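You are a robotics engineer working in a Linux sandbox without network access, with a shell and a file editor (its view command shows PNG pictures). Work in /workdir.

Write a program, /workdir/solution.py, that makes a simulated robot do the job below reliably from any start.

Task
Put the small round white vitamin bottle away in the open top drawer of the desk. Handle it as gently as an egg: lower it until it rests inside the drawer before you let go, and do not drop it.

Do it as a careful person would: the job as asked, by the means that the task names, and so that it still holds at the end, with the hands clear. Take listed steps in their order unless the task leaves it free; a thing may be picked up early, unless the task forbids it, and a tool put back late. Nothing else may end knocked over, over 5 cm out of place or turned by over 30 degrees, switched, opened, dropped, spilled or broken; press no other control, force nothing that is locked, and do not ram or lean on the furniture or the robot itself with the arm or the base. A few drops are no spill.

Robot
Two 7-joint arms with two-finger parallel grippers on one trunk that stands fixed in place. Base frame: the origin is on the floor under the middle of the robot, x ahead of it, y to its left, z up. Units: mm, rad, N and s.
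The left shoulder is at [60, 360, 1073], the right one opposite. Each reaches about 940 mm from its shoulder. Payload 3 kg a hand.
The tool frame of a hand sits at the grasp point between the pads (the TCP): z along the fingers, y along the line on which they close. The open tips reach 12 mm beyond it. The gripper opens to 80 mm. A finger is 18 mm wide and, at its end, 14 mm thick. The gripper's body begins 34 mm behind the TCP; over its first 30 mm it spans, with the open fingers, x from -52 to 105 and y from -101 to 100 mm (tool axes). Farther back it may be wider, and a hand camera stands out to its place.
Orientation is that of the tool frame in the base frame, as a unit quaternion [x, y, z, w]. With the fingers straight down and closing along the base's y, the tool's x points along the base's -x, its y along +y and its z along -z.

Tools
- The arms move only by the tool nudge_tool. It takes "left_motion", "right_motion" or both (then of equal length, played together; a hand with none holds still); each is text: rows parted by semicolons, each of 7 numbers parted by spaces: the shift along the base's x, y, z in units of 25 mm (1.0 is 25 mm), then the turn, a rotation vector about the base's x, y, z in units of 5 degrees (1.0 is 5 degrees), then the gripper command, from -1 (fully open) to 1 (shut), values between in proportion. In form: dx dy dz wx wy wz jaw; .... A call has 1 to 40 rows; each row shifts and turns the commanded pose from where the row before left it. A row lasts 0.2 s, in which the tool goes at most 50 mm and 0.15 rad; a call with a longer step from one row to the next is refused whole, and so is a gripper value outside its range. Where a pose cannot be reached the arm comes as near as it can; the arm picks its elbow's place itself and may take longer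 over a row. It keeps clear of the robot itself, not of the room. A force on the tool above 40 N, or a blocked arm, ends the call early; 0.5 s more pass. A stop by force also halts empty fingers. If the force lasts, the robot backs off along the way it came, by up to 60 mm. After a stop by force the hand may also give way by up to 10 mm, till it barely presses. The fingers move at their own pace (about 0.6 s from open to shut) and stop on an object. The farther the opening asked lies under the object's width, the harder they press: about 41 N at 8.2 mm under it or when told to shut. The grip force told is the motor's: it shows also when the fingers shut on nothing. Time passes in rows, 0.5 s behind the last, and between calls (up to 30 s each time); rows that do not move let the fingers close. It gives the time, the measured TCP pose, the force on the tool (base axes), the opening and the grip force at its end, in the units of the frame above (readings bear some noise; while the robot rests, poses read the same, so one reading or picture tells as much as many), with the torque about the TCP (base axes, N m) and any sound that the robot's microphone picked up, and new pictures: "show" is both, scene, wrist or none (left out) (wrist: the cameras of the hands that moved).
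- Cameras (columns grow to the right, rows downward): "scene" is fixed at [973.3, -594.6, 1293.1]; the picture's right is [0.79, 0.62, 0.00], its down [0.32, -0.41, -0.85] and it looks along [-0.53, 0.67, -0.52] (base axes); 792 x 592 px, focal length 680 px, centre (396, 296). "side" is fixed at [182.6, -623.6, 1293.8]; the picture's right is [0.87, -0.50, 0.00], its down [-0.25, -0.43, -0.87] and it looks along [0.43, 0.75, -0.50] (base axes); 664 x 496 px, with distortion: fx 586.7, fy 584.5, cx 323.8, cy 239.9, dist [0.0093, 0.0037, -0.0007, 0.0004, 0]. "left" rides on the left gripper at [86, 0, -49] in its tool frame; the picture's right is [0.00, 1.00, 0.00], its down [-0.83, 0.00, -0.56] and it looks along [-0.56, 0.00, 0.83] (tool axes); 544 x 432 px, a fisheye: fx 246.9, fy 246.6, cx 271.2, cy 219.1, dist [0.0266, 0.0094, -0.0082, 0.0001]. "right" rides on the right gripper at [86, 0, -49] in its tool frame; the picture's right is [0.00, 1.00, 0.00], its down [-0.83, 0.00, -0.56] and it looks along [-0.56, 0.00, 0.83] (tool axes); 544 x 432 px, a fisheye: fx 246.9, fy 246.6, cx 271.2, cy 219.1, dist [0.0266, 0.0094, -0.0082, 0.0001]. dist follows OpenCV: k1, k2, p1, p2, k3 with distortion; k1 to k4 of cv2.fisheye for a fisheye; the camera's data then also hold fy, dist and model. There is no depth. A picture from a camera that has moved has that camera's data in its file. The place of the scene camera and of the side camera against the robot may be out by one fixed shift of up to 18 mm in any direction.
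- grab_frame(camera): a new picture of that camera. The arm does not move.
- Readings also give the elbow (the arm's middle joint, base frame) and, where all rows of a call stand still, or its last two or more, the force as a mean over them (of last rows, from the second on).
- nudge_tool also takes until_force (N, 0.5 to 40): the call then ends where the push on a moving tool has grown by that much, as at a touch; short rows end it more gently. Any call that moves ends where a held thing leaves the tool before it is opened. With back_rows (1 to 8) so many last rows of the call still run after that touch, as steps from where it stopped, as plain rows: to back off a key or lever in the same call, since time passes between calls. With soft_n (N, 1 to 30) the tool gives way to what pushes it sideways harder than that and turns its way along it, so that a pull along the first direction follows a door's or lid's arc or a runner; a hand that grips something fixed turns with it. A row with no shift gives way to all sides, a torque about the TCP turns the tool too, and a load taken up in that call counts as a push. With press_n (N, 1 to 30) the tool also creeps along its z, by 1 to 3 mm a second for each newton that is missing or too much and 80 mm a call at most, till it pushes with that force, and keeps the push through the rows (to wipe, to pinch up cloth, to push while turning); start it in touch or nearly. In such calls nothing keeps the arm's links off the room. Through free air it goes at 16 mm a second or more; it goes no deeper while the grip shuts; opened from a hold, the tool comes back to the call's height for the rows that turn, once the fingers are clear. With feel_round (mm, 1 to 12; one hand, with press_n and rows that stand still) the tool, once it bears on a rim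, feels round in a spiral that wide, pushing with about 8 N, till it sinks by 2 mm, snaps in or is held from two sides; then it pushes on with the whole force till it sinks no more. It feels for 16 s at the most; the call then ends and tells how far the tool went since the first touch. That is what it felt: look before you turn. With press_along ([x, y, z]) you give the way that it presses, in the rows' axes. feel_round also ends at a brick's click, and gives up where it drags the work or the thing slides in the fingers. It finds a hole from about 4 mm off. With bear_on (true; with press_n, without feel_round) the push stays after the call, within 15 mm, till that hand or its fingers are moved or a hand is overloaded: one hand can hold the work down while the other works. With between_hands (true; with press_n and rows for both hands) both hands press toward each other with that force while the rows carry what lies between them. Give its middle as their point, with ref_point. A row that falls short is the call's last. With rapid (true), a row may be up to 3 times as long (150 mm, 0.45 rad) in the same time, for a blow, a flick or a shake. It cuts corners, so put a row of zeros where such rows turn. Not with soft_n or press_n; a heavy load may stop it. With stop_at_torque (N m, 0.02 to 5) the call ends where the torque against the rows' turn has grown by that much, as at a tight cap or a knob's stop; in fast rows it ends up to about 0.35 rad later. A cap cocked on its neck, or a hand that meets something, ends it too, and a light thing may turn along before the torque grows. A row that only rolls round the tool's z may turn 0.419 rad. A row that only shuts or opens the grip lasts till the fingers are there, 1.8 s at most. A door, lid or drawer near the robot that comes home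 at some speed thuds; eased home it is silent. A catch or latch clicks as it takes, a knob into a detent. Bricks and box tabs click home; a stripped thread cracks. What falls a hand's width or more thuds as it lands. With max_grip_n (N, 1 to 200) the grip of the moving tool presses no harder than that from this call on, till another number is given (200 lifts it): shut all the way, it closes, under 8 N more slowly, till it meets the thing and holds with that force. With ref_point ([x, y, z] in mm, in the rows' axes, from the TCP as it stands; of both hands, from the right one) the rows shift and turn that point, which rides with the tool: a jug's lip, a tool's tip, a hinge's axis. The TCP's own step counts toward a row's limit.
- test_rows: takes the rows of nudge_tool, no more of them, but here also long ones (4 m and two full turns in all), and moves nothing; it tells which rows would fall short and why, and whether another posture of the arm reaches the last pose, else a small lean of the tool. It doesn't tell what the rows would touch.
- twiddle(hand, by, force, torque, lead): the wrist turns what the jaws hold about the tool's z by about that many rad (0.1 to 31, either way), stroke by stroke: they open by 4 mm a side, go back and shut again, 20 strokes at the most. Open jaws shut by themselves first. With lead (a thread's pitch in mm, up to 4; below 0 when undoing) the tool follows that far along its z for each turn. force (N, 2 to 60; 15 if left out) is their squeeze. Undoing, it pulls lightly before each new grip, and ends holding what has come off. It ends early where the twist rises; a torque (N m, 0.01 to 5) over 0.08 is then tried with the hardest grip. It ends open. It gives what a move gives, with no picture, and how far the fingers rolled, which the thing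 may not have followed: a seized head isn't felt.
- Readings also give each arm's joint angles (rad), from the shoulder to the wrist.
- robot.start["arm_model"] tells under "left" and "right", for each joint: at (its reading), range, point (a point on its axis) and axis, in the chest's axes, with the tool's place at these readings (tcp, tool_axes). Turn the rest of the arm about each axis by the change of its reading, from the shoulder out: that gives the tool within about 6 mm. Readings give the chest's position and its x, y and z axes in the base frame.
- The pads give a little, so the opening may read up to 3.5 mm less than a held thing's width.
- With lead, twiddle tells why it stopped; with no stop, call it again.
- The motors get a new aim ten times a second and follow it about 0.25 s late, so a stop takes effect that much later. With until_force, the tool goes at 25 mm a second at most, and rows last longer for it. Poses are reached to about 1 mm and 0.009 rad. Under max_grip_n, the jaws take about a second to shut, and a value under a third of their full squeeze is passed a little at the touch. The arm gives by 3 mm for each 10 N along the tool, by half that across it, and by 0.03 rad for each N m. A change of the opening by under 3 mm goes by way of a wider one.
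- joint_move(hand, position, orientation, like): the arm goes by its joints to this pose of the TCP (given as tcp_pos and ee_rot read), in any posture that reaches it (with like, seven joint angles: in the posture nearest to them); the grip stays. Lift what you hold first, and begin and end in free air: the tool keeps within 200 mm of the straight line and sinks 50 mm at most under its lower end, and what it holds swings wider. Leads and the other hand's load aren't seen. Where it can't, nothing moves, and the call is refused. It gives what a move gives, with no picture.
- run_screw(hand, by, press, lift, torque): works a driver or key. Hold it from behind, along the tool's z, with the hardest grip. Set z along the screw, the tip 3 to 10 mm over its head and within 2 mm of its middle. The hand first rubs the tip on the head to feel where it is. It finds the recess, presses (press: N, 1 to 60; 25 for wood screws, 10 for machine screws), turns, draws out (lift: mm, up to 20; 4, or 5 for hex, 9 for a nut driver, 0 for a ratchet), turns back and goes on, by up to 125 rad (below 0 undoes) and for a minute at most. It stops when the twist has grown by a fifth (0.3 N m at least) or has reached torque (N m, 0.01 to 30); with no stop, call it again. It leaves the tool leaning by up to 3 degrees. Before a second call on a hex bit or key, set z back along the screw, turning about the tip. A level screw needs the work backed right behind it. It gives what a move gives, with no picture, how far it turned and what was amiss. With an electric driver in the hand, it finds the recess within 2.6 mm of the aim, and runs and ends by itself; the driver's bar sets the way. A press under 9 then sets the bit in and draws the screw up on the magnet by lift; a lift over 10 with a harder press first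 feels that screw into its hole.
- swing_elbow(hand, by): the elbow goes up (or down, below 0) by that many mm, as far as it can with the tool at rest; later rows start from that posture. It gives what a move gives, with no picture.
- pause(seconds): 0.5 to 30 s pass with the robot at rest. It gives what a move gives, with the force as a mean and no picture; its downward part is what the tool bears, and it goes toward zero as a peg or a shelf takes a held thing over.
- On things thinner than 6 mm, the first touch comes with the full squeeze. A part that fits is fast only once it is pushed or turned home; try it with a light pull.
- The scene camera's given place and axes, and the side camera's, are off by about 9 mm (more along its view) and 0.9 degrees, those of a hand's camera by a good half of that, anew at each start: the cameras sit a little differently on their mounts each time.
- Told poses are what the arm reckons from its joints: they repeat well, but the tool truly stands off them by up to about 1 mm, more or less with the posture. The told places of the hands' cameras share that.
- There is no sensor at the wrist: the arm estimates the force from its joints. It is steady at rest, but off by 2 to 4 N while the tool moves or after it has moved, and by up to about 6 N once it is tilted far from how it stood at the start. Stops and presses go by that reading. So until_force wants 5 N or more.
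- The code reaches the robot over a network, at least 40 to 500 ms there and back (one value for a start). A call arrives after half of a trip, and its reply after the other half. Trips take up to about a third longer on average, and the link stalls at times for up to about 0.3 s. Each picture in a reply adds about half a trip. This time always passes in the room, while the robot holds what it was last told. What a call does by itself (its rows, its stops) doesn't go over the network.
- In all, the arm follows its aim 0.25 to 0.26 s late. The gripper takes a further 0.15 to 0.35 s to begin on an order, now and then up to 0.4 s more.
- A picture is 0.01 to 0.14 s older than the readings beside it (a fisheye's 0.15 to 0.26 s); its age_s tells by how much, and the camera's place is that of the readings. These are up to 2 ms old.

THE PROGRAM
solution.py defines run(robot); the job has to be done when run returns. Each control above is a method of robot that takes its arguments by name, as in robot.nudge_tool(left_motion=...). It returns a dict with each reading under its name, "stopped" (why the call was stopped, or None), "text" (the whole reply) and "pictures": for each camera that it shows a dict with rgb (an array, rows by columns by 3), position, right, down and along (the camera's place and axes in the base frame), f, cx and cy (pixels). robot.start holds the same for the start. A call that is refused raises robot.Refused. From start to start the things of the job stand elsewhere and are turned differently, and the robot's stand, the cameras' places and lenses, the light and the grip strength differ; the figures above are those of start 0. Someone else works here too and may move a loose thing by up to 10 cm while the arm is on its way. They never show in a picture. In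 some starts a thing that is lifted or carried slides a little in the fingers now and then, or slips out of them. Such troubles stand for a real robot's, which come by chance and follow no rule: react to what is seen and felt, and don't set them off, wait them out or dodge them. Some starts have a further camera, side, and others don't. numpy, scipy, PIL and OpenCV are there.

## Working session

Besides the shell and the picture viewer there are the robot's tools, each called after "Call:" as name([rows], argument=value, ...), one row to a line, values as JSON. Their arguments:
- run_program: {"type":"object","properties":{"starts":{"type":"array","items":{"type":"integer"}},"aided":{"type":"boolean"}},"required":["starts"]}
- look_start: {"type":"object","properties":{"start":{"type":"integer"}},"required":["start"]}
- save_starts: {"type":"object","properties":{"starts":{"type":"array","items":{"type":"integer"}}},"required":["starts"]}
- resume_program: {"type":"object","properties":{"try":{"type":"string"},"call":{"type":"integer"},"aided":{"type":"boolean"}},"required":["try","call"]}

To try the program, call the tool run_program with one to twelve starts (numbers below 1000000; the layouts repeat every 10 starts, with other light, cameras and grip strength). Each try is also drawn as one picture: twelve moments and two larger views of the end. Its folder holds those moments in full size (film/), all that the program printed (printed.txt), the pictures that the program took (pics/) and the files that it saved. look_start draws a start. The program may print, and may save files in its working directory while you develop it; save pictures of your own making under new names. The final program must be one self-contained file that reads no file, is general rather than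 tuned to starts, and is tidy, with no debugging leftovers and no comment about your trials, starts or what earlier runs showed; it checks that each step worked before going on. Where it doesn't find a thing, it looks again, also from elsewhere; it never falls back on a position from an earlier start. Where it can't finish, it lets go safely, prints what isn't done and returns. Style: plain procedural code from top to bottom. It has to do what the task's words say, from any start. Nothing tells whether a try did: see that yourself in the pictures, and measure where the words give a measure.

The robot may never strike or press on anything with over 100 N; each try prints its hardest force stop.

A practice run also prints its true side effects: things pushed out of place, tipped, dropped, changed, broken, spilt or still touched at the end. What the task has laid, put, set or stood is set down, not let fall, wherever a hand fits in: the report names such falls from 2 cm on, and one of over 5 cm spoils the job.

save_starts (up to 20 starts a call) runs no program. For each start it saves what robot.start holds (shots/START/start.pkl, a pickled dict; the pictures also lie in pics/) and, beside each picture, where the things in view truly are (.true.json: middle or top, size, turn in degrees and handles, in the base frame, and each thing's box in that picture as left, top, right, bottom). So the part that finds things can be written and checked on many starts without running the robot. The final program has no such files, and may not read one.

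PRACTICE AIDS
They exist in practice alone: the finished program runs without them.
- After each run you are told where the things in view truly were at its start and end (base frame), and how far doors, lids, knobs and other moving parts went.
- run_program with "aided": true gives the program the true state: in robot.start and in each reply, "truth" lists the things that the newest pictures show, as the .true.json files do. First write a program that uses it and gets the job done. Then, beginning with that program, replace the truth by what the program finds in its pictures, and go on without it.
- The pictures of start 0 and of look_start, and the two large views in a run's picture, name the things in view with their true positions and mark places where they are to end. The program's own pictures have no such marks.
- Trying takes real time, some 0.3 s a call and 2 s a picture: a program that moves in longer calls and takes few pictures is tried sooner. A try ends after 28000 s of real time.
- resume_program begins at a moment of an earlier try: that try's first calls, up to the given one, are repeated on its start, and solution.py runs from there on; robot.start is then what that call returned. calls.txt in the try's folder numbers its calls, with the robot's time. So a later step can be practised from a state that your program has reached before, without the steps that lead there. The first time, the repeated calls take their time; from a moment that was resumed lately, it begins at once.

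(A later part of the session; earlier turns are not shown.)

Call:
run_program(starts=[118,112,113,114,116,117,119,121])

```text
start 118: the program ran to its end; ended at 142 s after 63 calls; force stops 0; side effects: none; picture: runs/014_start118/film.png
truly, at the start (base frame, mm): vitamin bottle middle [571.0, 342.0, 788.0], turned 105.0 degrees; top desk drawer top [782.0, -46.0, 567.0], turned -45.0 degrees; lid middle [571.0, 342.0, 830.0], turned 105.0 degrees; felt marker middle [654.0, 505.0, 746.0], turned -66.0 degrees; ballpoint pen middle [670.0, 481.0, 746.0], turned 14.0 degrees; drinking straw middle [665.0, 579.0, 844.0], turned -47.0 degrees; earbud case lid middle [579.0, 569.0, 751.0], turned to -0.0 degrees (shut 0.0, open 105.0); short pen middle [610.0, 547.0, 743.0], turned 73.0 degrees; empty earbud case middle [579.0, 569.0, 744.0], turned -15.0 degrees; plastic cup middle [682.0, 574.0, 820.0], turned -45.0 degrees; spare keycap middle [720.0, 474.0, 745.0], turned -10.0 degrees
truly, at the end (base frame, mm): vitamin bottle middle [729.0, -105.0, 615.0], turned 85.0 degrees; top desk drawer top [782.0, -46.0, 567.0], turned -45.0 degrees; lid middle [729.0, -105.0, 657.0], turned 85.0 degrees; top desk drawer middle [762.0, -67.0, 609.0], slid to 280.0 (shut 0.0, open 290.0); eraser middle [758.0, -79.0, 573.0], turned -46.0 degrees; usb stick middle [701.0, -128.0, 571.0], turned -50.0 degrees; drinking straw middle [665.0, 579.0, 844.0], turned -47.0 degrees; highlighter middle [807.0, -22.0, 576.0], turned -42.0 degrees; earbud case lid middle [579.0, 569.0, 751.0], turned to -0.0 degrees (shut 0.0, open 105.0); empty earbud case middle [579.0, 569.0, 744.0], turned -15.0 degrees; plastic cup middle [682.0, 574.0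, 820.0], turned -45.0 degrees; short pen middle [610.0, 547.0, 743.0], turned 73.0 degrees; usb stick middle [864.0, 27.0, 571.0], turned -38.0 degrees; felt marker middle [654.0, 505.0, 746.0], turned -66.0 degrees; ballpoint pen middle [670.0, 481.0, 746.0], turned 14.0 degrees
truly, parts that move: earbud case lid turns from 0 (shut) to 105 (open) degrees: -0 at the start, -0 to -0 on the way, -0 at the end; low c synth key slides from 0 (shut) to 6 (open) mm: -0 at the start, -0 to -0 on the way, -0 at the end; low d synth key slides from 0 (shut) to 6 (open) mm: -0 at the start, -0 to -0 on the way, -0 at the end; top desk drawer slides from 0 (shut) to 290 (open) mm: 280 at the start, 280 to 280 on the way, 280 at the end; low a synth key slides from 0 (shut) to 6 (open) mm: -0 at the start, -0 to -0 on the way, -0 at the end; low g synth key slides from 0 (shut) to 6 (open) mm: -0 at the start, -0 to -0 on the way, -0 at the end; middle d synth key slides from 0 (shut) to 6 (open) mm: -0 at the start, -0 to -0 on the way, -0 at the end; low b synth key slides from 0 (shut) to 6 (open) mm: -0 at the start, -0 to -0 on the way, -0 at the end
The bottle stands in the drawer.

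start 112: the program ran to its end; ended at 82 s after 34 calls; force stops 0; side effects: none; picture: runs/014_start112/film.png
truly, at the start (base frame, mm): vitamin bottle middle [660.0, 171.0, 788.0], turned 55.0 degrees; top desk drawer top [711.0, -117.0, 567.0], turned -45.0 degrees; lid middle [660.0, 171.0, 830.0], turned 55.0 degrees; ballpoint pen middle [600.0, 410.0, 746.0], turned 14.0 degrees; drinking straw middle [594.0, 508.0, 844.0], turned -47.0 degrees; felt marker middle [584.0, 434.0, 746.0], turned -66.0 degrees; spare keycap middle [649.0, 403.0, 745.0], turned -10.0 degrees; plastic cup middle [612.0, 503.0, 820.0], turned -45.0 degrees
truly, at the end (base frame, mm): vitamin bottle middle [656.0, -175.0, 615.0], turned 33.0 degrees; top desk drawer top [711.0, -117.0, 567.0], turned -45.0 degrees; lid middle [656.0, -175.0, 657.0], turned 33.0 degrees; drinking straw middle [594.0, 508.0, 844.0], turned -47.0 degrees; top desk drawer middle [691.0, -138.0, 609.0], slid to 280.0 (shut 0.0, open 290.0); plastic cup middle [612.0, 503.0, 820.0], turned -45.0 degrees; earbud case lid middle [508.0, 499.0, 751.0], turned to -0.0 degrees (shut 0.0, open 105.0); empty earbud case middle [508.0, 499.0, 744.0], turned -15.0 degrees; short pen middle [540.0, 476.0, 743.0], turned 73.0 degrees; eraser middle [687.0, -150.0, 573.0], turned -46.0 degrees; usb stick middle [630.0, -199.0, 571.0], turned -50.0 degrees; felt marker middle [584.0, 434.0, 746.0], turned -66.0 degrees; highlighter middle [736.0, -93.0, 576.0], turned -42.0 degrees; memory stick middle [557.0, 549.0, 745.0], turned 155.0 degrees; ballpoint pen middle [600.0, 410.0, 746.0], turned 14.0 degrees; taped cardboard box middle [419.0, 733.0, 817.0], turned -45.0 degrees
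truly, parts that move: earbud case lid turns from 0 (shut) to 105 (open) degrees: -0 at the start, -0 to -0 on the way, -0 at the end; low c synth key slides from 0 (shut) to 6 (open) mm: -0 at the start, -0 to -0 on the way, -0 at the end; low d synth key slides from 0 (shut) to 6 (open) mm: -0 at the start, -0 to -0 on the way, -0 at the end; low e synth key slides from 0 (shut) to 6 (open) mm: -0 at the start, -0 to -0 on the way, -0 at the end; low f synth key slides from 0 (shut) to 6 (open) mm: -0 at the start, -0 to -0 on the way, -0 at the end; low c sharp synth key slides from 0 (shut) to 6 (open) mm: -0 at the start, -0 to -0 on the way, -0 at the end; low g synth key slides from 0 (shut) to 6 (open) mm: -0 at the start, -0 to -0 on the way, -0 at the end; low d sharp synth key slides from 0 (shut) to 6 (open) mm: -0 at the start, -0 to -0 on the way, -0 at the end
The bottle stands in the drawer.

start 113: the program ran to its end; ended at 87 s after 34 calls; force stops 0; side effects: none; picture: runs/014_start113/film.png
truly, at the start (base frame, mm): vitamin bottle middle [825.0, 52.0, 788.0], turned 6.0 degrees; top desk drawer top [520.0, -236.0, 567.0], turned -90.0 degrees; lid middle [825.0, 52.0, 830.0], turned 6.0 degrees; ballpoint pen middle [814.0, 216.0, 746.0], turned -31.0 degrees; felt marker middle [820.0, 244.0, 746.0], turned -111.0 degrees; drinking straw middle [879.0, 288.0, 844.0], turned -92.0 degrees; spare keycap middle [844.0, 175.0, 745.0], turned -55.0 degrees; plastic cup middle [888.0, 273.0, 820.0], turned -90.0 degrees; short pen middle [818.0, 305.0, 743.0], turned 28.0 degrees; earbud case lid middle [812.0, 343.0, 751.0], turned to -0.0 degrees (shut 0.0, open 105.0); marker cap middle [871.0, 225.0, 747.0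], turned -111.0 degrees; empty earbud case middle [812.0, 343.0, 744.0], turned -60.0 degrees; desk mat middle [820.0, -550.0, 741.0], turned -90.0 degrees
truly, at the end (base frame, mm): vitamin bottle middle [441.0, -246.0, 615.0], turned 28.0 degrees; top desk drawer top [520.0, -236.0, 567.0], turned -90.0 degrees; lid middle [441.0, -246.0, 657.0], turned 28.0 degrees; top desk drawer middle [491.0, -236.0, 609.0], slid to 280.0 (shut 0.0, open 290.0); eraser middle [480.0, -242.0, 573.0], turned -91.0 degrees; usb stick middle [405.0, -236.0, 571.0], turned -95.0 degrees; highlighter middle [555.0, -236.0, 576.0], turned -87.0 degrees; usb stick middle [630.0, -242.0, 571.0], turned -83.0 degrees
truly, parts that move: earbud case lid turns from 0 (shut) to 105 (open) degrees: -0 at the start, -0 to -0 on the way, -0 at the end; low c synth key slides from 0 (shut) to 6 (open) mm: -0 at the start, -0 to -0 on the way, -0 at the end; laptop control key slides from 0 (shut) to 1 (open) mm: -0 at the start, -0 to -0 on the way, -0 at the end; laptop function key slides from 0 (shut) to 1 (open) mm: -0 at the start, -0 to -0 on the way, -0 at the end; low d synth key slides from 0 (shut) to 6 (open) mm: -0 at the start, -0 to -0 on the way, -0 at the end; laptop system key slides from 0 (shut) to 1 (open) mm: -0 at the start, -0 to -0 on the way, -0 at the end; low c sharp synth key slides from 0 (shut) to 6 (open) mm: -0 at the start, -0 to -0 on the way, -0 at the end; low e synth key slides from 0 (shut) to 6 (open) mm: -0 at the start, -0 to -0 on the way, -0 at the end
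The bottle stands in the drawer.

start 114: the program ran to its end; ended at 78 s after 34 calls; force stops 0; side effects: none; picture: runs/014_start114/film.png
truly, at the start (base frame, mm): vitamin bottle middle [554.0, 317.0, 788.0], turned 155.0 degrees; top desk drawer top [711.0, -46.0, 567.0], turned -45.0 degrees; lid middle [554.0, 317.0, 830.0], turned 155.0 degrees; drinking straw middle [594.0, 578.0, 844.0], turned -47.0 degrees; plastic cup middle [611.0, 574.0, 820.0], turned -45.0 degrees; ballpoint pen middle [599.0, 481.0, 746.0], turned 14.0 degrees; felt marker middle [584.0, 505.0, 746.0], turned -66.0 degrees; spare keycap middle [649.0, 474.0, 745.0], turned -10.0 degrees; marker cap middle [633.0, 527.0, 747.0], turned -66.0 degrees; short pen middle [539.0, 547.0, 743.0], turned 73.0 degrees; earbud case lid middle [508.0, 569.0, 751.0], turned to -0.0 degrees (shut 0.0, open 105.0); empty earbud case middle [508.0, 569.0, 744.0], turned -15.0 degrees
truly, at the end (base frame, mm): vitamin bottle middle [657.0, -104.0, 615.0], turned 16.0 degrees; top desk drawer top [711.0, -46.0, 567.0], turned -45.0 degrees; lid middle [657.0, -104.0, 657.0], turned 16.0 degrees; top desk drawer middle [691.0, -67.0, 609.0], slid to 280.0 (shut 0.0, open 290.0); eraser middle [687.0, -79.0, 573.0], turned -46.0 degrees; usb stick middle [630.0, -128.0, 571.0], turned -50.0 degrees; highlighter middle [736.0, -22.0, 576.0], turned -42.0 degrees; usb stick middle [793.0, 27.0, 571.0], turned -38.0 degrees
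truly, parts that move: earbud case lid turns from 0 (shut) to 105 (open) degrees: -0 at the start, -0 to -0 on the way, -0 at the end; low c synth key slides from 0 (shut) to 6 (open) mm: -0 at the start, -0 to -0 on the way, -0 at the end; low d synth key slides from 0 (shut) to 6 (open) mm: -0 at the start, -0 to -0 on the way, -0 at the end; top desk drawer slides from 0 (shut) to 290 (open) mm: 280 at the start, 280 to 280 on the way, 280 at the end; low a synth key slides from 0 (shut) to 6 (open) mm: -0 at the start, -0 to -0 on the way, -0 at the end; low g synth key slides from 0 (shut) to 6 (open) mm: -0 at the start, -0 to -0 on the way, -0 at the end; middle d synth key slides from 0 (shut) to 6 (open) mm: -0 at the start, -0 to -0 on the way, -0 at the end; low b synth key slides from 0 (shut) to 6 (open) mm: -0 at the start, -0 to -0 on the way, -0 at the end
The bottle stands in the drawer.

start 116: the program ran to its end; ended at 76 s after 34 calls; force stops 0; side effects: none; picture: runs/014_start116/film.png
truly, at the start (base frame, mm): vitamin bottle middle [706.0, 155.0, 788.0], turned -84.0 degrees; top desk drawer top [747.0, -82.0, 567.0], turned -45.0 degrees; lid middle [706.0, 155.0, 830.0], turned -84.0 degrees; ballpoint pen middle [635.0, 446.0, 746.0], turned 14.0 degrees; drinking straw middle [630.0, 543.0, 844.0], turned -47.0 degrees; felt marker middle [619.0, 470.0, 746.0], turned -66.0 degrees; spare keycap middle [684.0, 438.0, 745.0], turned -10.0 degrees; plastic cup middle [647.0, 538.0, 820.0], turned -45.0 degrees
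truly, at the end (base frame, mm): vitamin bottle middle [696.0, -143.0, 615.0], turned -79.0 degrees; top desk drawer top [747.0, -82.0, 567.0], turned -45.0 degrees; lid middle [696.0, -143.0, 657.0], turned -79.0 degrees; top desk drawer middle [726.0, -102.0, 609.0], slid to 280.0 (shut 0.0, open 290.0); drinking straw middle [630.0, 543.0, 844.0], turned -47.0 degrees; plastic cup middle [647.0, 538.0, 820.0], turned -45.0 degrees; eraser middle [723.0, -114.0, 573.0], turned -46.0 degrees; earbud case lid middle [544.0, 534.0, 751.0], turned to -0.0 degrees (shut 0.0, open 105.0); usb stick middle [665.0, -163.0, 571.0], turned -50.0 degrees; empty earbud case middle [544.0, 534.0, 744.0], turned -15.0 degrees; highlighter middle [771.0, -57.0, 576.0], turned -42.0 degrees; short pen middle [575.0, 511.0, 743.0], turned 73.0 degrees; felt marker middle [619.0, 470.0, 746.0], turned -66.0 degrees; ballpoint pen middle [635.0, 446.0, 746.0], turned 14.0 degrees; memory stick middle [592.0, 585.0, 745.0], turned 155.0 degrees; usb stick middle [829.0, -8.0, 571.0], turned -38.0 degrees
truly, parts that move: earbud case lid turns from 0 (shut) to 105 (open) degrees: -0 at the start, -0 to -0 on the way, -0 at the end; top desk drawer slides from 0 (shut) to 290 (open) mm: 280 at the start, 280 to 280 on the way, 280 at the end; low d synth key slides from 0 (shut) to 6 (open) mm: -0 at the start, -0 to -0 on the way, -0 at the end; low c synth key slides from 0 (shut) to 6 (open) mm: -0 at the start, -0 to -0 on the way, -0 at the end; low e synth key slides from 0 (shut) to 6 (open) mm: -0 at the start, -0 to -0 on the way, -0 at the end; low f synth key slides from 0 (shut) to 6 (open) mm: -0 at the start, -0 to -0 on the way, -0 at the end; low g synth key slides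 from 0 (shut) to 6 (open) mm: -0 at the start, -0 to -0 on the way, -0 at the end; low a synth key slides from 0 (shut) to 6 (open) mm: -0 at the start, -0 to -0 on the way, -0 at the end
The bottle stands in the drawer.

start 117: the program ran to its end; ended at 86 s after 34 calls; force stops 0; side effects: none; picture: runs/014_start117/film.png
truly, at the start (base frame, mm): vitamin bottle middle [541.0, 275.0, 788.0], turned -112.0 degrees; top desk drawer top [676.0, -82.0, 567.0], turned -45.0 degrees; lid middle [541.0, 275.0, 830.0], turned -112.0 degrees; drinking straw middle [559.0, 543.0, 844.0], turned -47.0 degrees; plastic cup middle [576.0, 538.0, 820.0], turned -45.0 degrees; ballpoint pen middle [564.0, 446.0, 746.0], turned 14.0 degrees; felt marker middle [548.0, 470.0, 746.0], turned -66.0 degrees; spare keycap middle [614.0, 438.0, 745.0], turned -10.0 degrees; short pen middle [504.0, 511.0, 743.0], turned 73.0 degrees; earbud case lid middle [473.0, 534.0, 751.0], turned to -0.0 degrees (shut 0.0, open 105.0); marker cap middle [598.0, 492.0, 747.0], turned -66.0 degrees; empty earbud case middle [473.0, 534.0, 744.0], turned -15.0 degrees
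truly, at the end (base frame, mm): vitamin bottle middle [623.0, -136.0, 615.0], turned 122.0 degrees; top desk drawer top [676.0, -82.0, 567.0], turned -45.0 degrees; lid middle [623.0, -136.0, 657.0], turned 122.0 degrees; top desk drawer middle [656.0, -102.0, 609.0], slid to 280.0 (shut 0.0, open 290.0); eraser middle [652.0, -114.0, 573.0], turned -46.0 degrees; usb stick middle [595.0, -163.0, 571.0], turned -50.0 degrees; highlighter middle [701.0, -57.0, 576.0], turned -42.0 degrees; usb stick middle [758.0, -8.0, 571.0], turned -38.0 degrees
truly, parts that move: earbud case lid turns from 0 (shut) to 105 (open) degrees: -0 at the start, -0 to -0 on the way, -0 at the end; low c synth key slides from 0 (shut) to 6 (open) mm: -0 at the start, -0 to -0 on the way, -0 at the end; low d synth key slides from 0 (shut) to 6 (open) mm: -0 at the start, -0 to -0 on the way, -0 at the end; top desk drawer slides from 0 (shut) to 290 (open) mm: 280 at the start, 280 to 280 on the way, 280 at the end; low a synth key slides from 0 (shut) to 6 (open) mm: -0 at the start, -0 to -0 on the way, -0 at the end; low g synth key slides from 0 (shut) to 6 (open) mm: -0 at the start, -0 to -0 on the way, -0 at the end; middle d synth key slides from 0 (shut) to 6 (open) mm: -0 at the start, -0 to -0 on the way, -0 at the end; low b synth key slides from 0 (shut) to 6 (open) mm: -0 at the start, -0 to -0 on the way, -0 at the end
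The bottle stands in the drawer.

start 119: the program ran to its end; ended at 74 s after 34 calls; force stops 0; side effects: none; picture: runs/014_start119/film.png
truly, at the start (base frame, mm): vitamin bottle middle [849.0, 334.0, 788.0], turned 53.0 degrees; top desk drawer top [747.0, -11.0, 567.0], turned -45.0 degrees; taped cardboard box middle [455.0, 839.0, 817.0], turned -45.0 degrees; earbud case lid middle [544.0, 605.0, 751.0], turned to -0.0 degrees (shut 0.0, open 105.0); drinking straw middle [630.0, 614.0, 844.0], turned -47.0 degrees; empty earbud case middle [544.0, 605.0, 744.0], turned -15.0 degrees; drawstring lens pouch middle [601.0, 771.0, 814.0], turned -45.0 degrees; plastic cup middle [647.0, 609.0, 820.0], turned -45.0 degrees; memory stick middle [592.0, 655.0, 745.0], turned 155.0 degrees; short pen middle [575.0, 582.0, 743.0], turned 73.0 degrees; felt marker middle [619.0, 540.0, 746.0], turned -66.0 degrees; folded pharmacy bag middle [663.0, 866.0, 835.0], turned -20.0 degrees; knotted carrier bag middle [518.0, 1013.0, 875.0], turned -45.0 degrees
truly, at the end (base frame, mm): vitamin bottle middle [696.0, -74.0, 615.0], turned 2.0 degrees; top desk drawer top [747.0, -11.0, 567.0], turned -45.0 degrees; lid middle [696.0, -74.0, 657.0], turned 2.0 degrees; top desk drawer middle [726.0, -32.0, 609.0], slid to 280.0 (shut 0.0, open 290.0); eraser middle [723.0, -44.0, 573.0], turned -46.0 degrees; usb stick middle [665.0, -93.0, 571.0], turned -50.0 degrees; highlighter middle [771.0, 13.0, 576.0], turned -42.0 degrees; usb stick middle [829.0, 62.0, 571.0], turned -38.0 degrees
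truly, parts that move: earbud case lid turns from 0 (shut) to 105 (open) degrees: -0 at the start, -0 to -0 on the way, -0 at the end; low c synth key slides from 0 (shut) to 6 (open) mm: -0 at the start, -0 to -0 on the way, -0 at the end; low d synth key slides from 0 (shut) to 6 (open) mm: -0 at the start, -0 to -0 on the way, -0 at the end; low e synth key slides from 0 (shut) to 6 (open) mm: -0 at the start, -0 to -0 on the way, -0 at the end; low c sharp synth key slides from 0 (shut) to 6 (open) mm: -0 at the start, -0 to -0 on the way, -0 at the end; low f synth key slides from 0 (shut) to 6 (open) mm: -0 at the start, -0 to -0 on the way, -0 at the end; low d sharp synth key slides from 0 (shut) to 6 (open) mm: -0 at the start, -0 to -0 on the way, -0 at the end; low g synth key slides from 0 (shut) to 6 (open) mm: -0 at the start, -0 to -0 on the way, -0 at the end
The bottle stands in the drawer.

start 121: the program ran to its end; ended at 117 s after 55 calls; force stops 0; side effects: none; picture: runs/014_start121/film.png
truly, at the start (base frame, mm): vitamin bottle middle [861.0, 85.0, 788.0], turned -58.0 degrees; top desk drawer top [570.0, -186.0, 567.0], turned -90.0 degrees; lid middle [861.0, 85.0, 830.0], turned -58.0 degrees; desk mat middle [870.0, -500.0, 741.0], turned -90.0 degrees; ballpoint pen middle [864.0, 266.0, 746.0], turned -31.0 degrees; control key middle [936.0, -440.0, 765.0], slid to -0.0 (shut 0.0, open 4.0); system key middle [935.0, -464.0, 765.0], slid to -0.0 (shut 0.0, open 4.0); felt marker middle [870.0, 294.0, 746.0], turned -111.0 degrees; alt key middle [934.0, -488.0, 765.0], slid to -0.0 (shut 0.0, open 4.0)
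truly, at the end (base frame, mm): vitamin bottle middle [491.0, -187.0, 615.0], turned 141.0 degrees; top desk drawer top [570.0, -186.0, 567.0], turned -90.0 degrees; lid middle [491.0, -187.0, 657.0], turned 141.0 degrees; top desk drawer middle [541.0, -186.0, 609.0], slid to 280.0 (shut 0.0, open 290.0); eraser middle [530.0, -192.0, 573.0], turned -91.0 degrees; usb stick middle [455.0, -186.0, 571.0], turned -95.0 degrees; highlighter middle [605.0, -186.0, 576.0], turned -87.0 degrees; usb stick middle [680.0, -192.0, 571.0], turned -83.0 degrees
truly, parts that move: control key slides from 0 (shut) to 4 (open) mm: -0 at the start, -0 to -0 on the way, -0 at the end; system key slides from 0 (shut) to 4 (open) mm: -0 at the start, -0 to -0 on the way, -0 at the end; alt key slides from 0 (shut) to 4 (open) mm: -0 at the start, -0 to -0 on the way, -0 at the end; low c synth key slides from 0 (shut) to 6 (open) mm: -0 at the start, -0 to -0 on the way, -0 at the end; low d synth key slides from 0 (shut) to 6 (open) mm: -0 at the start, -0 to -0 on the way, -0 at the end; low e synth key slides from 0 (shut) to 6 (open) mm: -0 at the start, -0 to -0 on the way, -0 at the end; low c sharp synth key slides from 0 (shut) to 6 (open) mm: -0 at the start, -0 to -0 on the way, -0 at the end; low f synth key slides from 0 (shut) to 6 (open) mm: -0 at the start, -0 to -0 on the way, -0 at the end
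The bottle stands in the drawer.
```

```bash
cd /workdir && python rep.py 014
```

```text
014_start112 P:r,-138,-10,T lv739.62 P:r,-128,-10,T btw0.93 grip room25.2 u86.5 v-2 T0.0 pads [0.89 0.19 0.18] fin0.93 | j3 0.7 j7 -3.2
014_start113 P:l,-201,-15,T lv740.94 P:l,-201,-15,T btw0.95 grip room25.1 u81.5 v-9 T0.0 pads [0.9  0.21 0.1 ] fin0.97 | j3 0.4 j7 -3.1
014_start114 P:l,-5,0,T lv743.56 P:l,-4,-5,T btw0.92 grip room24.8 u88.5 v-1 T0.1 pads [0.79 0.21 0.11] fin0.93 | j3 1.1 j7 -1.9
014_start116 P:r,-141,-15,T lv740. P:r,208,-15,T btw0.93 grip room25.3 u86.5 v-9 T0.0 pads [0.95 0.26 0.1 ] fin0.98 | j3 0.5 j7 -3.4
014_start117 P:l,-10,0,T lv737.75 P:l,-9,0,T btw0.67 grip room25.1 u92.5 v-2 T-0.1 pads [0.75 0.14 0.09] fin0.91 | j3 1.1 j7 -1.7
014_start118 P:l,-5,0,F lv743.56 P:l,-1,0,F btw0.93 grip T0.1 pads [0.83 0.13 0.12] again P:r,-133,-15,T lv739.06 P:r,-134,-15,T btw0.75 grip room25.1 u88.5 v-4 T0.0 pads [0.93 0.22 0.12] fin0.96 | j3 1.1 j7 -3.4
014_start119 P:l,-111,-5,T lv741.88 P:l,-101,-5,T btw0.62 grip room25.4 u87.5 v-9 T0.0 pads [0.74 0.22 0.16] fin0.89 | j3 0.7 j7 -2.2
014_start121 P:l,-20,20,F lv741.5 P:l,-19,20,F btw0.96 grip T0.0 pads [0.91 0.2  0.37] again P:l,-21,0,T btw0.96 grip room24.4 u88.5 v-0 T0.0 pads [0.8  0.17 0.18] fin0.92 | j3 0.6 j7 -2.3
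```

```bash
cd /workdir && ls && wc -l parts/*.py && cat parts/a_head.py parts/b_cam.py parts/c_bottle.py
```

```text
Q0.pkl
aided1.py
build.py
dev.py
ds.pkl
ds.py
lib.py
mont.py
parts
pics
pics.py
rep.py
runs
shots
solution.py
start0
sub.py
summ.py
t1.py
t10.py
t11.py
t12.py
t13.py
t14.py
t15.py
t2.py
t3.py
t4.py
t5.py
t6.py
t7.py
t8.py
t9.py
tracer.py
v
   44 parts/a_head.py
  117 parts/b_cam.py
   90 parts/c_bottle.py
   69 parts/d_drawer.py
  122 parts/e_room.py
  103 parts/f_move.py
  289 parts/g_job.py
  834 total
"""Put the white vitamin bottle away in the desk's open top drawer.

The drawer is narrow and deep, so the hand fits only when it holds the bottle by the lid from above,
closes across the drawer and has its camera on the desk's side. A bottle that no arm can take that
way is first stood nearer. All lengths are in mm and all angles in degrees.
"""
import itertools

import cv2
import numpy as np
from scipy.ndimage import distance_transform_edt, map_coordinates
from scipy.optimize import least_squares
from scipy.spatial.transform import Rotation

UP = np.array([0.0, 0.0, 1.0])
OTHER = {"left": "right", "right": "left"}

# The bottle, with heights from its foot. The pads catch on the lid's top edge in a higher grip.
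BODY_R, BODY_TOP = 25.0, 68.0
LID_R, LID_FOOT, LID_TOP = 20.0, 81.0, 99.0
GRIP_HEIGHT = 87.5

# The furniture. The drawer's frame has its origin in the middle of the front panel's inner face,
# at the height of the drawer's floor; u runs into the desk and v to the left.
DESK_HEIGHT, DESK_THICK = 740.0, 24.0
DESK_OVER_FLOOR = 173.0
INNER_HALF, OUTER_HALF = 66.0, 78.0
WALL_THICK, WALL_TOP, WALL_FOOT = 12.0, 111.0, -10.0
PANEL_THICK, PANEL_TOP = 18.0, 140.0

# The robot.
SHOULDER = {"left": np.array([60.0, 360.0, 1073.0]), "right": np.array([60.0, -360.0, 1073.0])}
WRIST_BACK, WRIST_OFFSET, MAX_STRETCH = 207.0, 88.0, 700.0
ROLL_MIDDLE, ROLL_RANGE = {"left": -45.0, "right": 45.0}, 150.0
HAND_FRONT, HAND_BACK, HAND_HALF = 52.0, 110.0, 101.0
FINGERS_DOWN = Rotation.from_quat([0, 1, 0, 0])

# How the work is done.
GRIP_FORCE, TOUCH_FORCE, BUMP_FORCE = 12.0, 5.0, 8.0
OPEN_WIDE, OPEN_NARROW = 80.0, 54.0
TRAVEL_HEIGHT, HOVER, CARRY = DESK_HEIGHT + 220, 45.0, 28.0
DRAWER_LEANS = (0, -5, -10, -15)
LOOK_FROM = HAND_FRONT + 5
BOTTLE_FITS, BOTTLE_SHOWS, DRAWER_FITS, DRAWER_SHOWS = 0.62, 0.4, 0.55, 0.35


# ---------------------------------------------------------------- cameras

def unit(v):
    return v / (np.linalg.norm(v, axis=-1, keepdims=True) + 1e-9)


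def heading(yaw):
    a = np.radians(yaw)
    return np.stack([np.cos(a), np.sin(a), np.zeros_like(a)], axis=-1)


def make_view(picture):
    """A picture with its camera's pose and two maps: how white and how like wood each pixel is."""
    view = dict(picture)
    view["told"] = (np.array(picture["position"], float),
                    np.array([picture["right"], picture["down"], picture["along"]], float))
    view["eye"], view["axes"] = view["told"]
    rgb = cv2.GaussianBlur(picture["rgb"].astype(np.float32), (0, 0), 0.7)
    view["white"] = 1.7 * np.log(rgb.min(axis=2) + 10) - np.log(rgb.max(axis=2) + 10)
    warm = np.maximum(rgb[..., 0] - rgb[..., 2], 0)
    view["wood"] = warm / max(np.percentile(warm, 95), 40)
    return view


def project(view, points):
    """Pixels (column, row) of points in the base frame."""
    c = (points - view["eye"]) @ view["axes"].T
    x, y, z = c[..., 0], c[..., 1], c[..., 2]
    if view.get("model") == "fisheye":
        r = np.hypot(x, y) + 1e-9
        t = np.arctan2(r, z)
        bent = t * np.polyval([*view["dist"][::-1], 1], t * t)
        scale = np.where(t < 1.08, bent, 1e3) / r
    else:
        scale = 1 / np.maximum(z, 1e-3)
    return np.stack([x * scale * view["f"] + view["cx"],
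                     y * scale * view.get("fy", view["f"]) + view["cy"]], axis=-1)


def fisheye_rays(view, pixels):
    """Directions, in the camera's axes, of pixels of a hand camera."""
    ab = (pixels - [view["cx"], view["cy"]]) / [view["f"], view["fy"]]
    bent = np.linalg.norm(ab, axis=1)
    t = bent.copy()
    for _ in range(8):
        t = bent / np.polyval([*view["dist"][::-1], 1], t * t)
    return np.column_stack([unit(ab) * np.sin(t)[:, None], np.cos(t)])


def sample(view, name, points):
    """A map's values where the points show; NaN outside the picture."""
    pixels = project(view, points)
    return map_coordinates(view[name], [pixels[..., 1], pixels[..., 0]], order=1, cval=np.nan)


def resample(view, points):
    """The picture's colours on a grid of points."""
    pixels = project(view, points).astype(np.float32)
    return cv2.remap(np.ascontiguousarray(view["rgb"]), pixels[..., 0], pixels[..., 1], cv2.INTER_CUBIC)


def mounted(view, mount):
    """Eye and axes of a hand camera after the correction of its mount (3 shifts, 3 turns in pixels)."""
    eye, axes = view["told"]
    return eye + mount[:3] @ axes, Rotation.from_rotvec(mount[3:] / view["f"]).as_matrix() @ axes


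def calibrate(views):
    """The mount correction that makes the features in one hand's pictures agree with its moves."""
    for view in views:
        if "features" not in view:
            grey = cv2.cvtColor(np.ascontiguousarray(view["rgb"]), cv2.COLOR_RGB2GRAY)
            above_fingers = np.zeros_like(grey)
            above_fingers[:int(view["cy"] + 0.22 * view["f"])] = 255
            keys, codes = cv2.SIFT_create(1500, contrastThreshold=0.008).detectAndCompute(grey, above_fingers)
            view["features"] = fisheye_rays(view, np.array([k.pt for k in keys]).reshape(-1, 2)), codes
    pairs = []
    for (i, a), (j, b) in itertools.combinations(enumerate(views), 2):
        if np.linalg.norm(a["eye"] - b["eye"]) < 25 or min(len(a["features"][0]), len(b["features"][0])) < 20:
            continue
        found = cv2.BFMatcher().knnMatch(a["features"][1], b["features"][1], k=2)
        good = [m for m, rival in found if m.distance < 0.75 * rival.distance][::-1]
        if len(good) >= 15:
            good = good[::len(good) // 200 + 1]
            pairs.append((i, j, a["features"][0][[m.queryIdx for m in good]],
                          b["features"][0][[m.trainIdx for m in good]]))

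    def misfit(mount):
        poses = [mounted(view, mount) for view in views]
        errors = [mount / 6]
        for i, j, rays_i, rays_j in pairs:
            base = unit(poses[i][0] - poses[j][0])
            a, b = rays_i @ poses[i][1], rays_j @ poses[j][1]
            plane_a, plane_b = np.cross(base, a), np.cross(base, b)
            errors.append(views[i]["f"] * (plane_a * b).sum(1) / np.sqrt((plane_a ** 2 + plane_b ** 2).sum(1)))
        return np.concatenate(errors)

    mount = np.zeros(6)
    for scale in (4.0, 1.5, 0.6):
        mount = least_squares(misfit, mount, loss="cauchy", f_scale=scale).x
    return mount


def climb(score, start, steps, rounds):
    """Pattern search for the best parameters; score takes an array of candidates, one in a row."""
    best, steps = np.array(start, float), np.array(steps, float)
    moves = np.array(list(itertools.product(*[(0, -1, 1) if s else (0,) for s in steps])))
    for _ in range(rounds):
        for _ in range(8):
            pick = int(np.argmax(score(best + moves * steps)))
            best = best + moves[pick] * steps
            if pick == 0:
                break
        steps = steps / 2
    return best


# ---------------------------------------------------------------- the bottle

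def bottle_outline(eye, foot, axis, count):
    """Points, outward normals and weights of the outline of each bottle (foot, axis) seen from eye."""
    foot, axis = foot[:, None], axis[:, None]
    to_eye = eye - foot
    flat = to_eye - (to_eye * axis).sum(-1, keepdims=True) * axis
    near, distance = unit(flat), np.linalg.norm(flat, axis=-1, keepdims=True)
    across = np.cross(axis, near)
    points, normals, weights = [], [], []
    for radius, low, high, n in ((BODY_R, 8, BODY_TOP - 4, count), (LID_R, LID_FOOT + 5, LID_TOP - 2, count // 3)):
        cos = np.minimum(radius / (distance + 1e-9), 1)
        for side in (-1, 1):
            out = cos * near + side * np.sqrt(1 - cos ** 2) * across
            line = foot + radius * out + np.linspace(low, high, n)[:, None] * axis
            points.append(line)
            normals.append(np.broadcast_to(out, line.shape))
            weights.append(np.broadcast_to(cos[..., 0] < 1, line.shape[:2]))
    turn = np.linspace(0, 2 * np.pi, 3 * count, endpoint=False)[:, None]
    out = np.cos(turn) * near + np.sin(turn) * across
    for radius, height, facing in ((BODY_R - 0.3, 0.3, -1), (LID_R + 0.1, LID_TOP, 1)):
        rim = foot + radius * out + height * axis
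        sight = unit(eye - rim)
        on_side, on_end = (sight * out).sum(-1), facing * (sight * axis).sum(-1)
        points.append(rim)
        normals.append(unit(out * abs(on_end)[..., None] + facing * axis * abs(on_side)[..., None]))
        weights.append(on_side * on_end < 0)
    return np.concatenate(points, 1), np.concatenate(normals, 1), np.concatenate(weights, 1)


def bottle_score(view, foot, axis, margin, count=12):
    """How much whiter the picture is just inside each outline than just outside it (margin in mm)."""
    axis = np.broadcast_to(axis, foot.shape)
    points, normals, weights = bottle_outline(view["eye"], foot, axis, count)
    margin = np.maximum(margin, 1.2 * np.linalg.norm(points - view["eye"], axis=-1, keepdims=True) / view["f"])
    step = sample(view, "white", points - margin * normals) - sample(view, "white", points + margin * normals)
    return (np.tanh(np.nan_to_num(step) / 0.3) * weights).sum(1) / np.maximum(weights.sum(1), 1)


def fit_bottle(views, foot, free_height=False, margins=(6, 3, 0)):
    """The foot of the standing bottle near a guess, and how well it fits in the worst view."""
    for margin in margins:
        size = max(margin, 1.5)
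        foot = climb(lambda feet: sum(bottle_score(view, feet, UP, margin) for view in views),
                     foot, [size, size, size * free_height], 2 if margin else 4)
    return foot, min(bottle_score(view, foot[None], UP, 2)[0] for view in views)


def search_bottle(view, centre, radius):
    """The places round a centre where a standing bottle fits a view, each with its fit, the best first."""
    steps = np.arange(-radius, radius + 1, 9.0)
    feet = centre + np.array([(x, y, 0) for x in steps for y in steps])
    score = bottle_score(view, feet, UP, 9, count=3)
    found = []
    for _ in range(4):
        foot = feet[np.argmax(score)]
        score[np.linalg.norm(feet - foot, axis=1) < 30] = -1
        found.append(fit_bottle([view], foot))
    return sorted(found, key=lambda f: -f[1])


def best_bottle(views):
    """The foot of the bottle that stands on the desk by most of the views, or None."""
    best, best_support = None, BOTTLE_FITS
    for view in views:
        for foot, score in search_bottle(view, np.array([600, 0, DESK_HEIGHT]), 650):
            others = [fit_bottle([other], foot, margins=(6, 3))[1] for other in views if other is not view]
            support = score + 0.5 * sum(max(s - 0.4, 0) for s in others)
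            if score > BOTTLE_FITS and support > best_support:
                best, best_support = foot, support
    return best


def hang(tcp, yaw, holds):
    """Foot and axis of a bottle in the hand. A hold: offset ahead and to the left, depth of the foot, tilt."""
    ahead, left, depth, tilt = (holds[..., i, None] for i in range(4))
    axis = np.cos(np.radians(tilt)) * UP + np.sin(np.radians(tilt)) * heading(yaw)
    return tcp + ahead * heading(yaw) + left * heading(yaw + 90) - depth * axis, axis


def best_hold(view, tcp, yaw, hold, spans):
    """The hold that fits the view best within spans of a guess, and its fit."""
    for steps in ([np.arange(-span, span + 1) for span in spans],
                  [np.arange(-2, 3) / 3 if span else [0] for span in spans]):
        holds = hold + np.array(list(itertools.product(*steps)))
        scores = bottle_score(view, *hang(tcp, yaw, holds), 1, count=18)
        hold = holds[np.argmax(scores)]
    return hold, scores.max()
```

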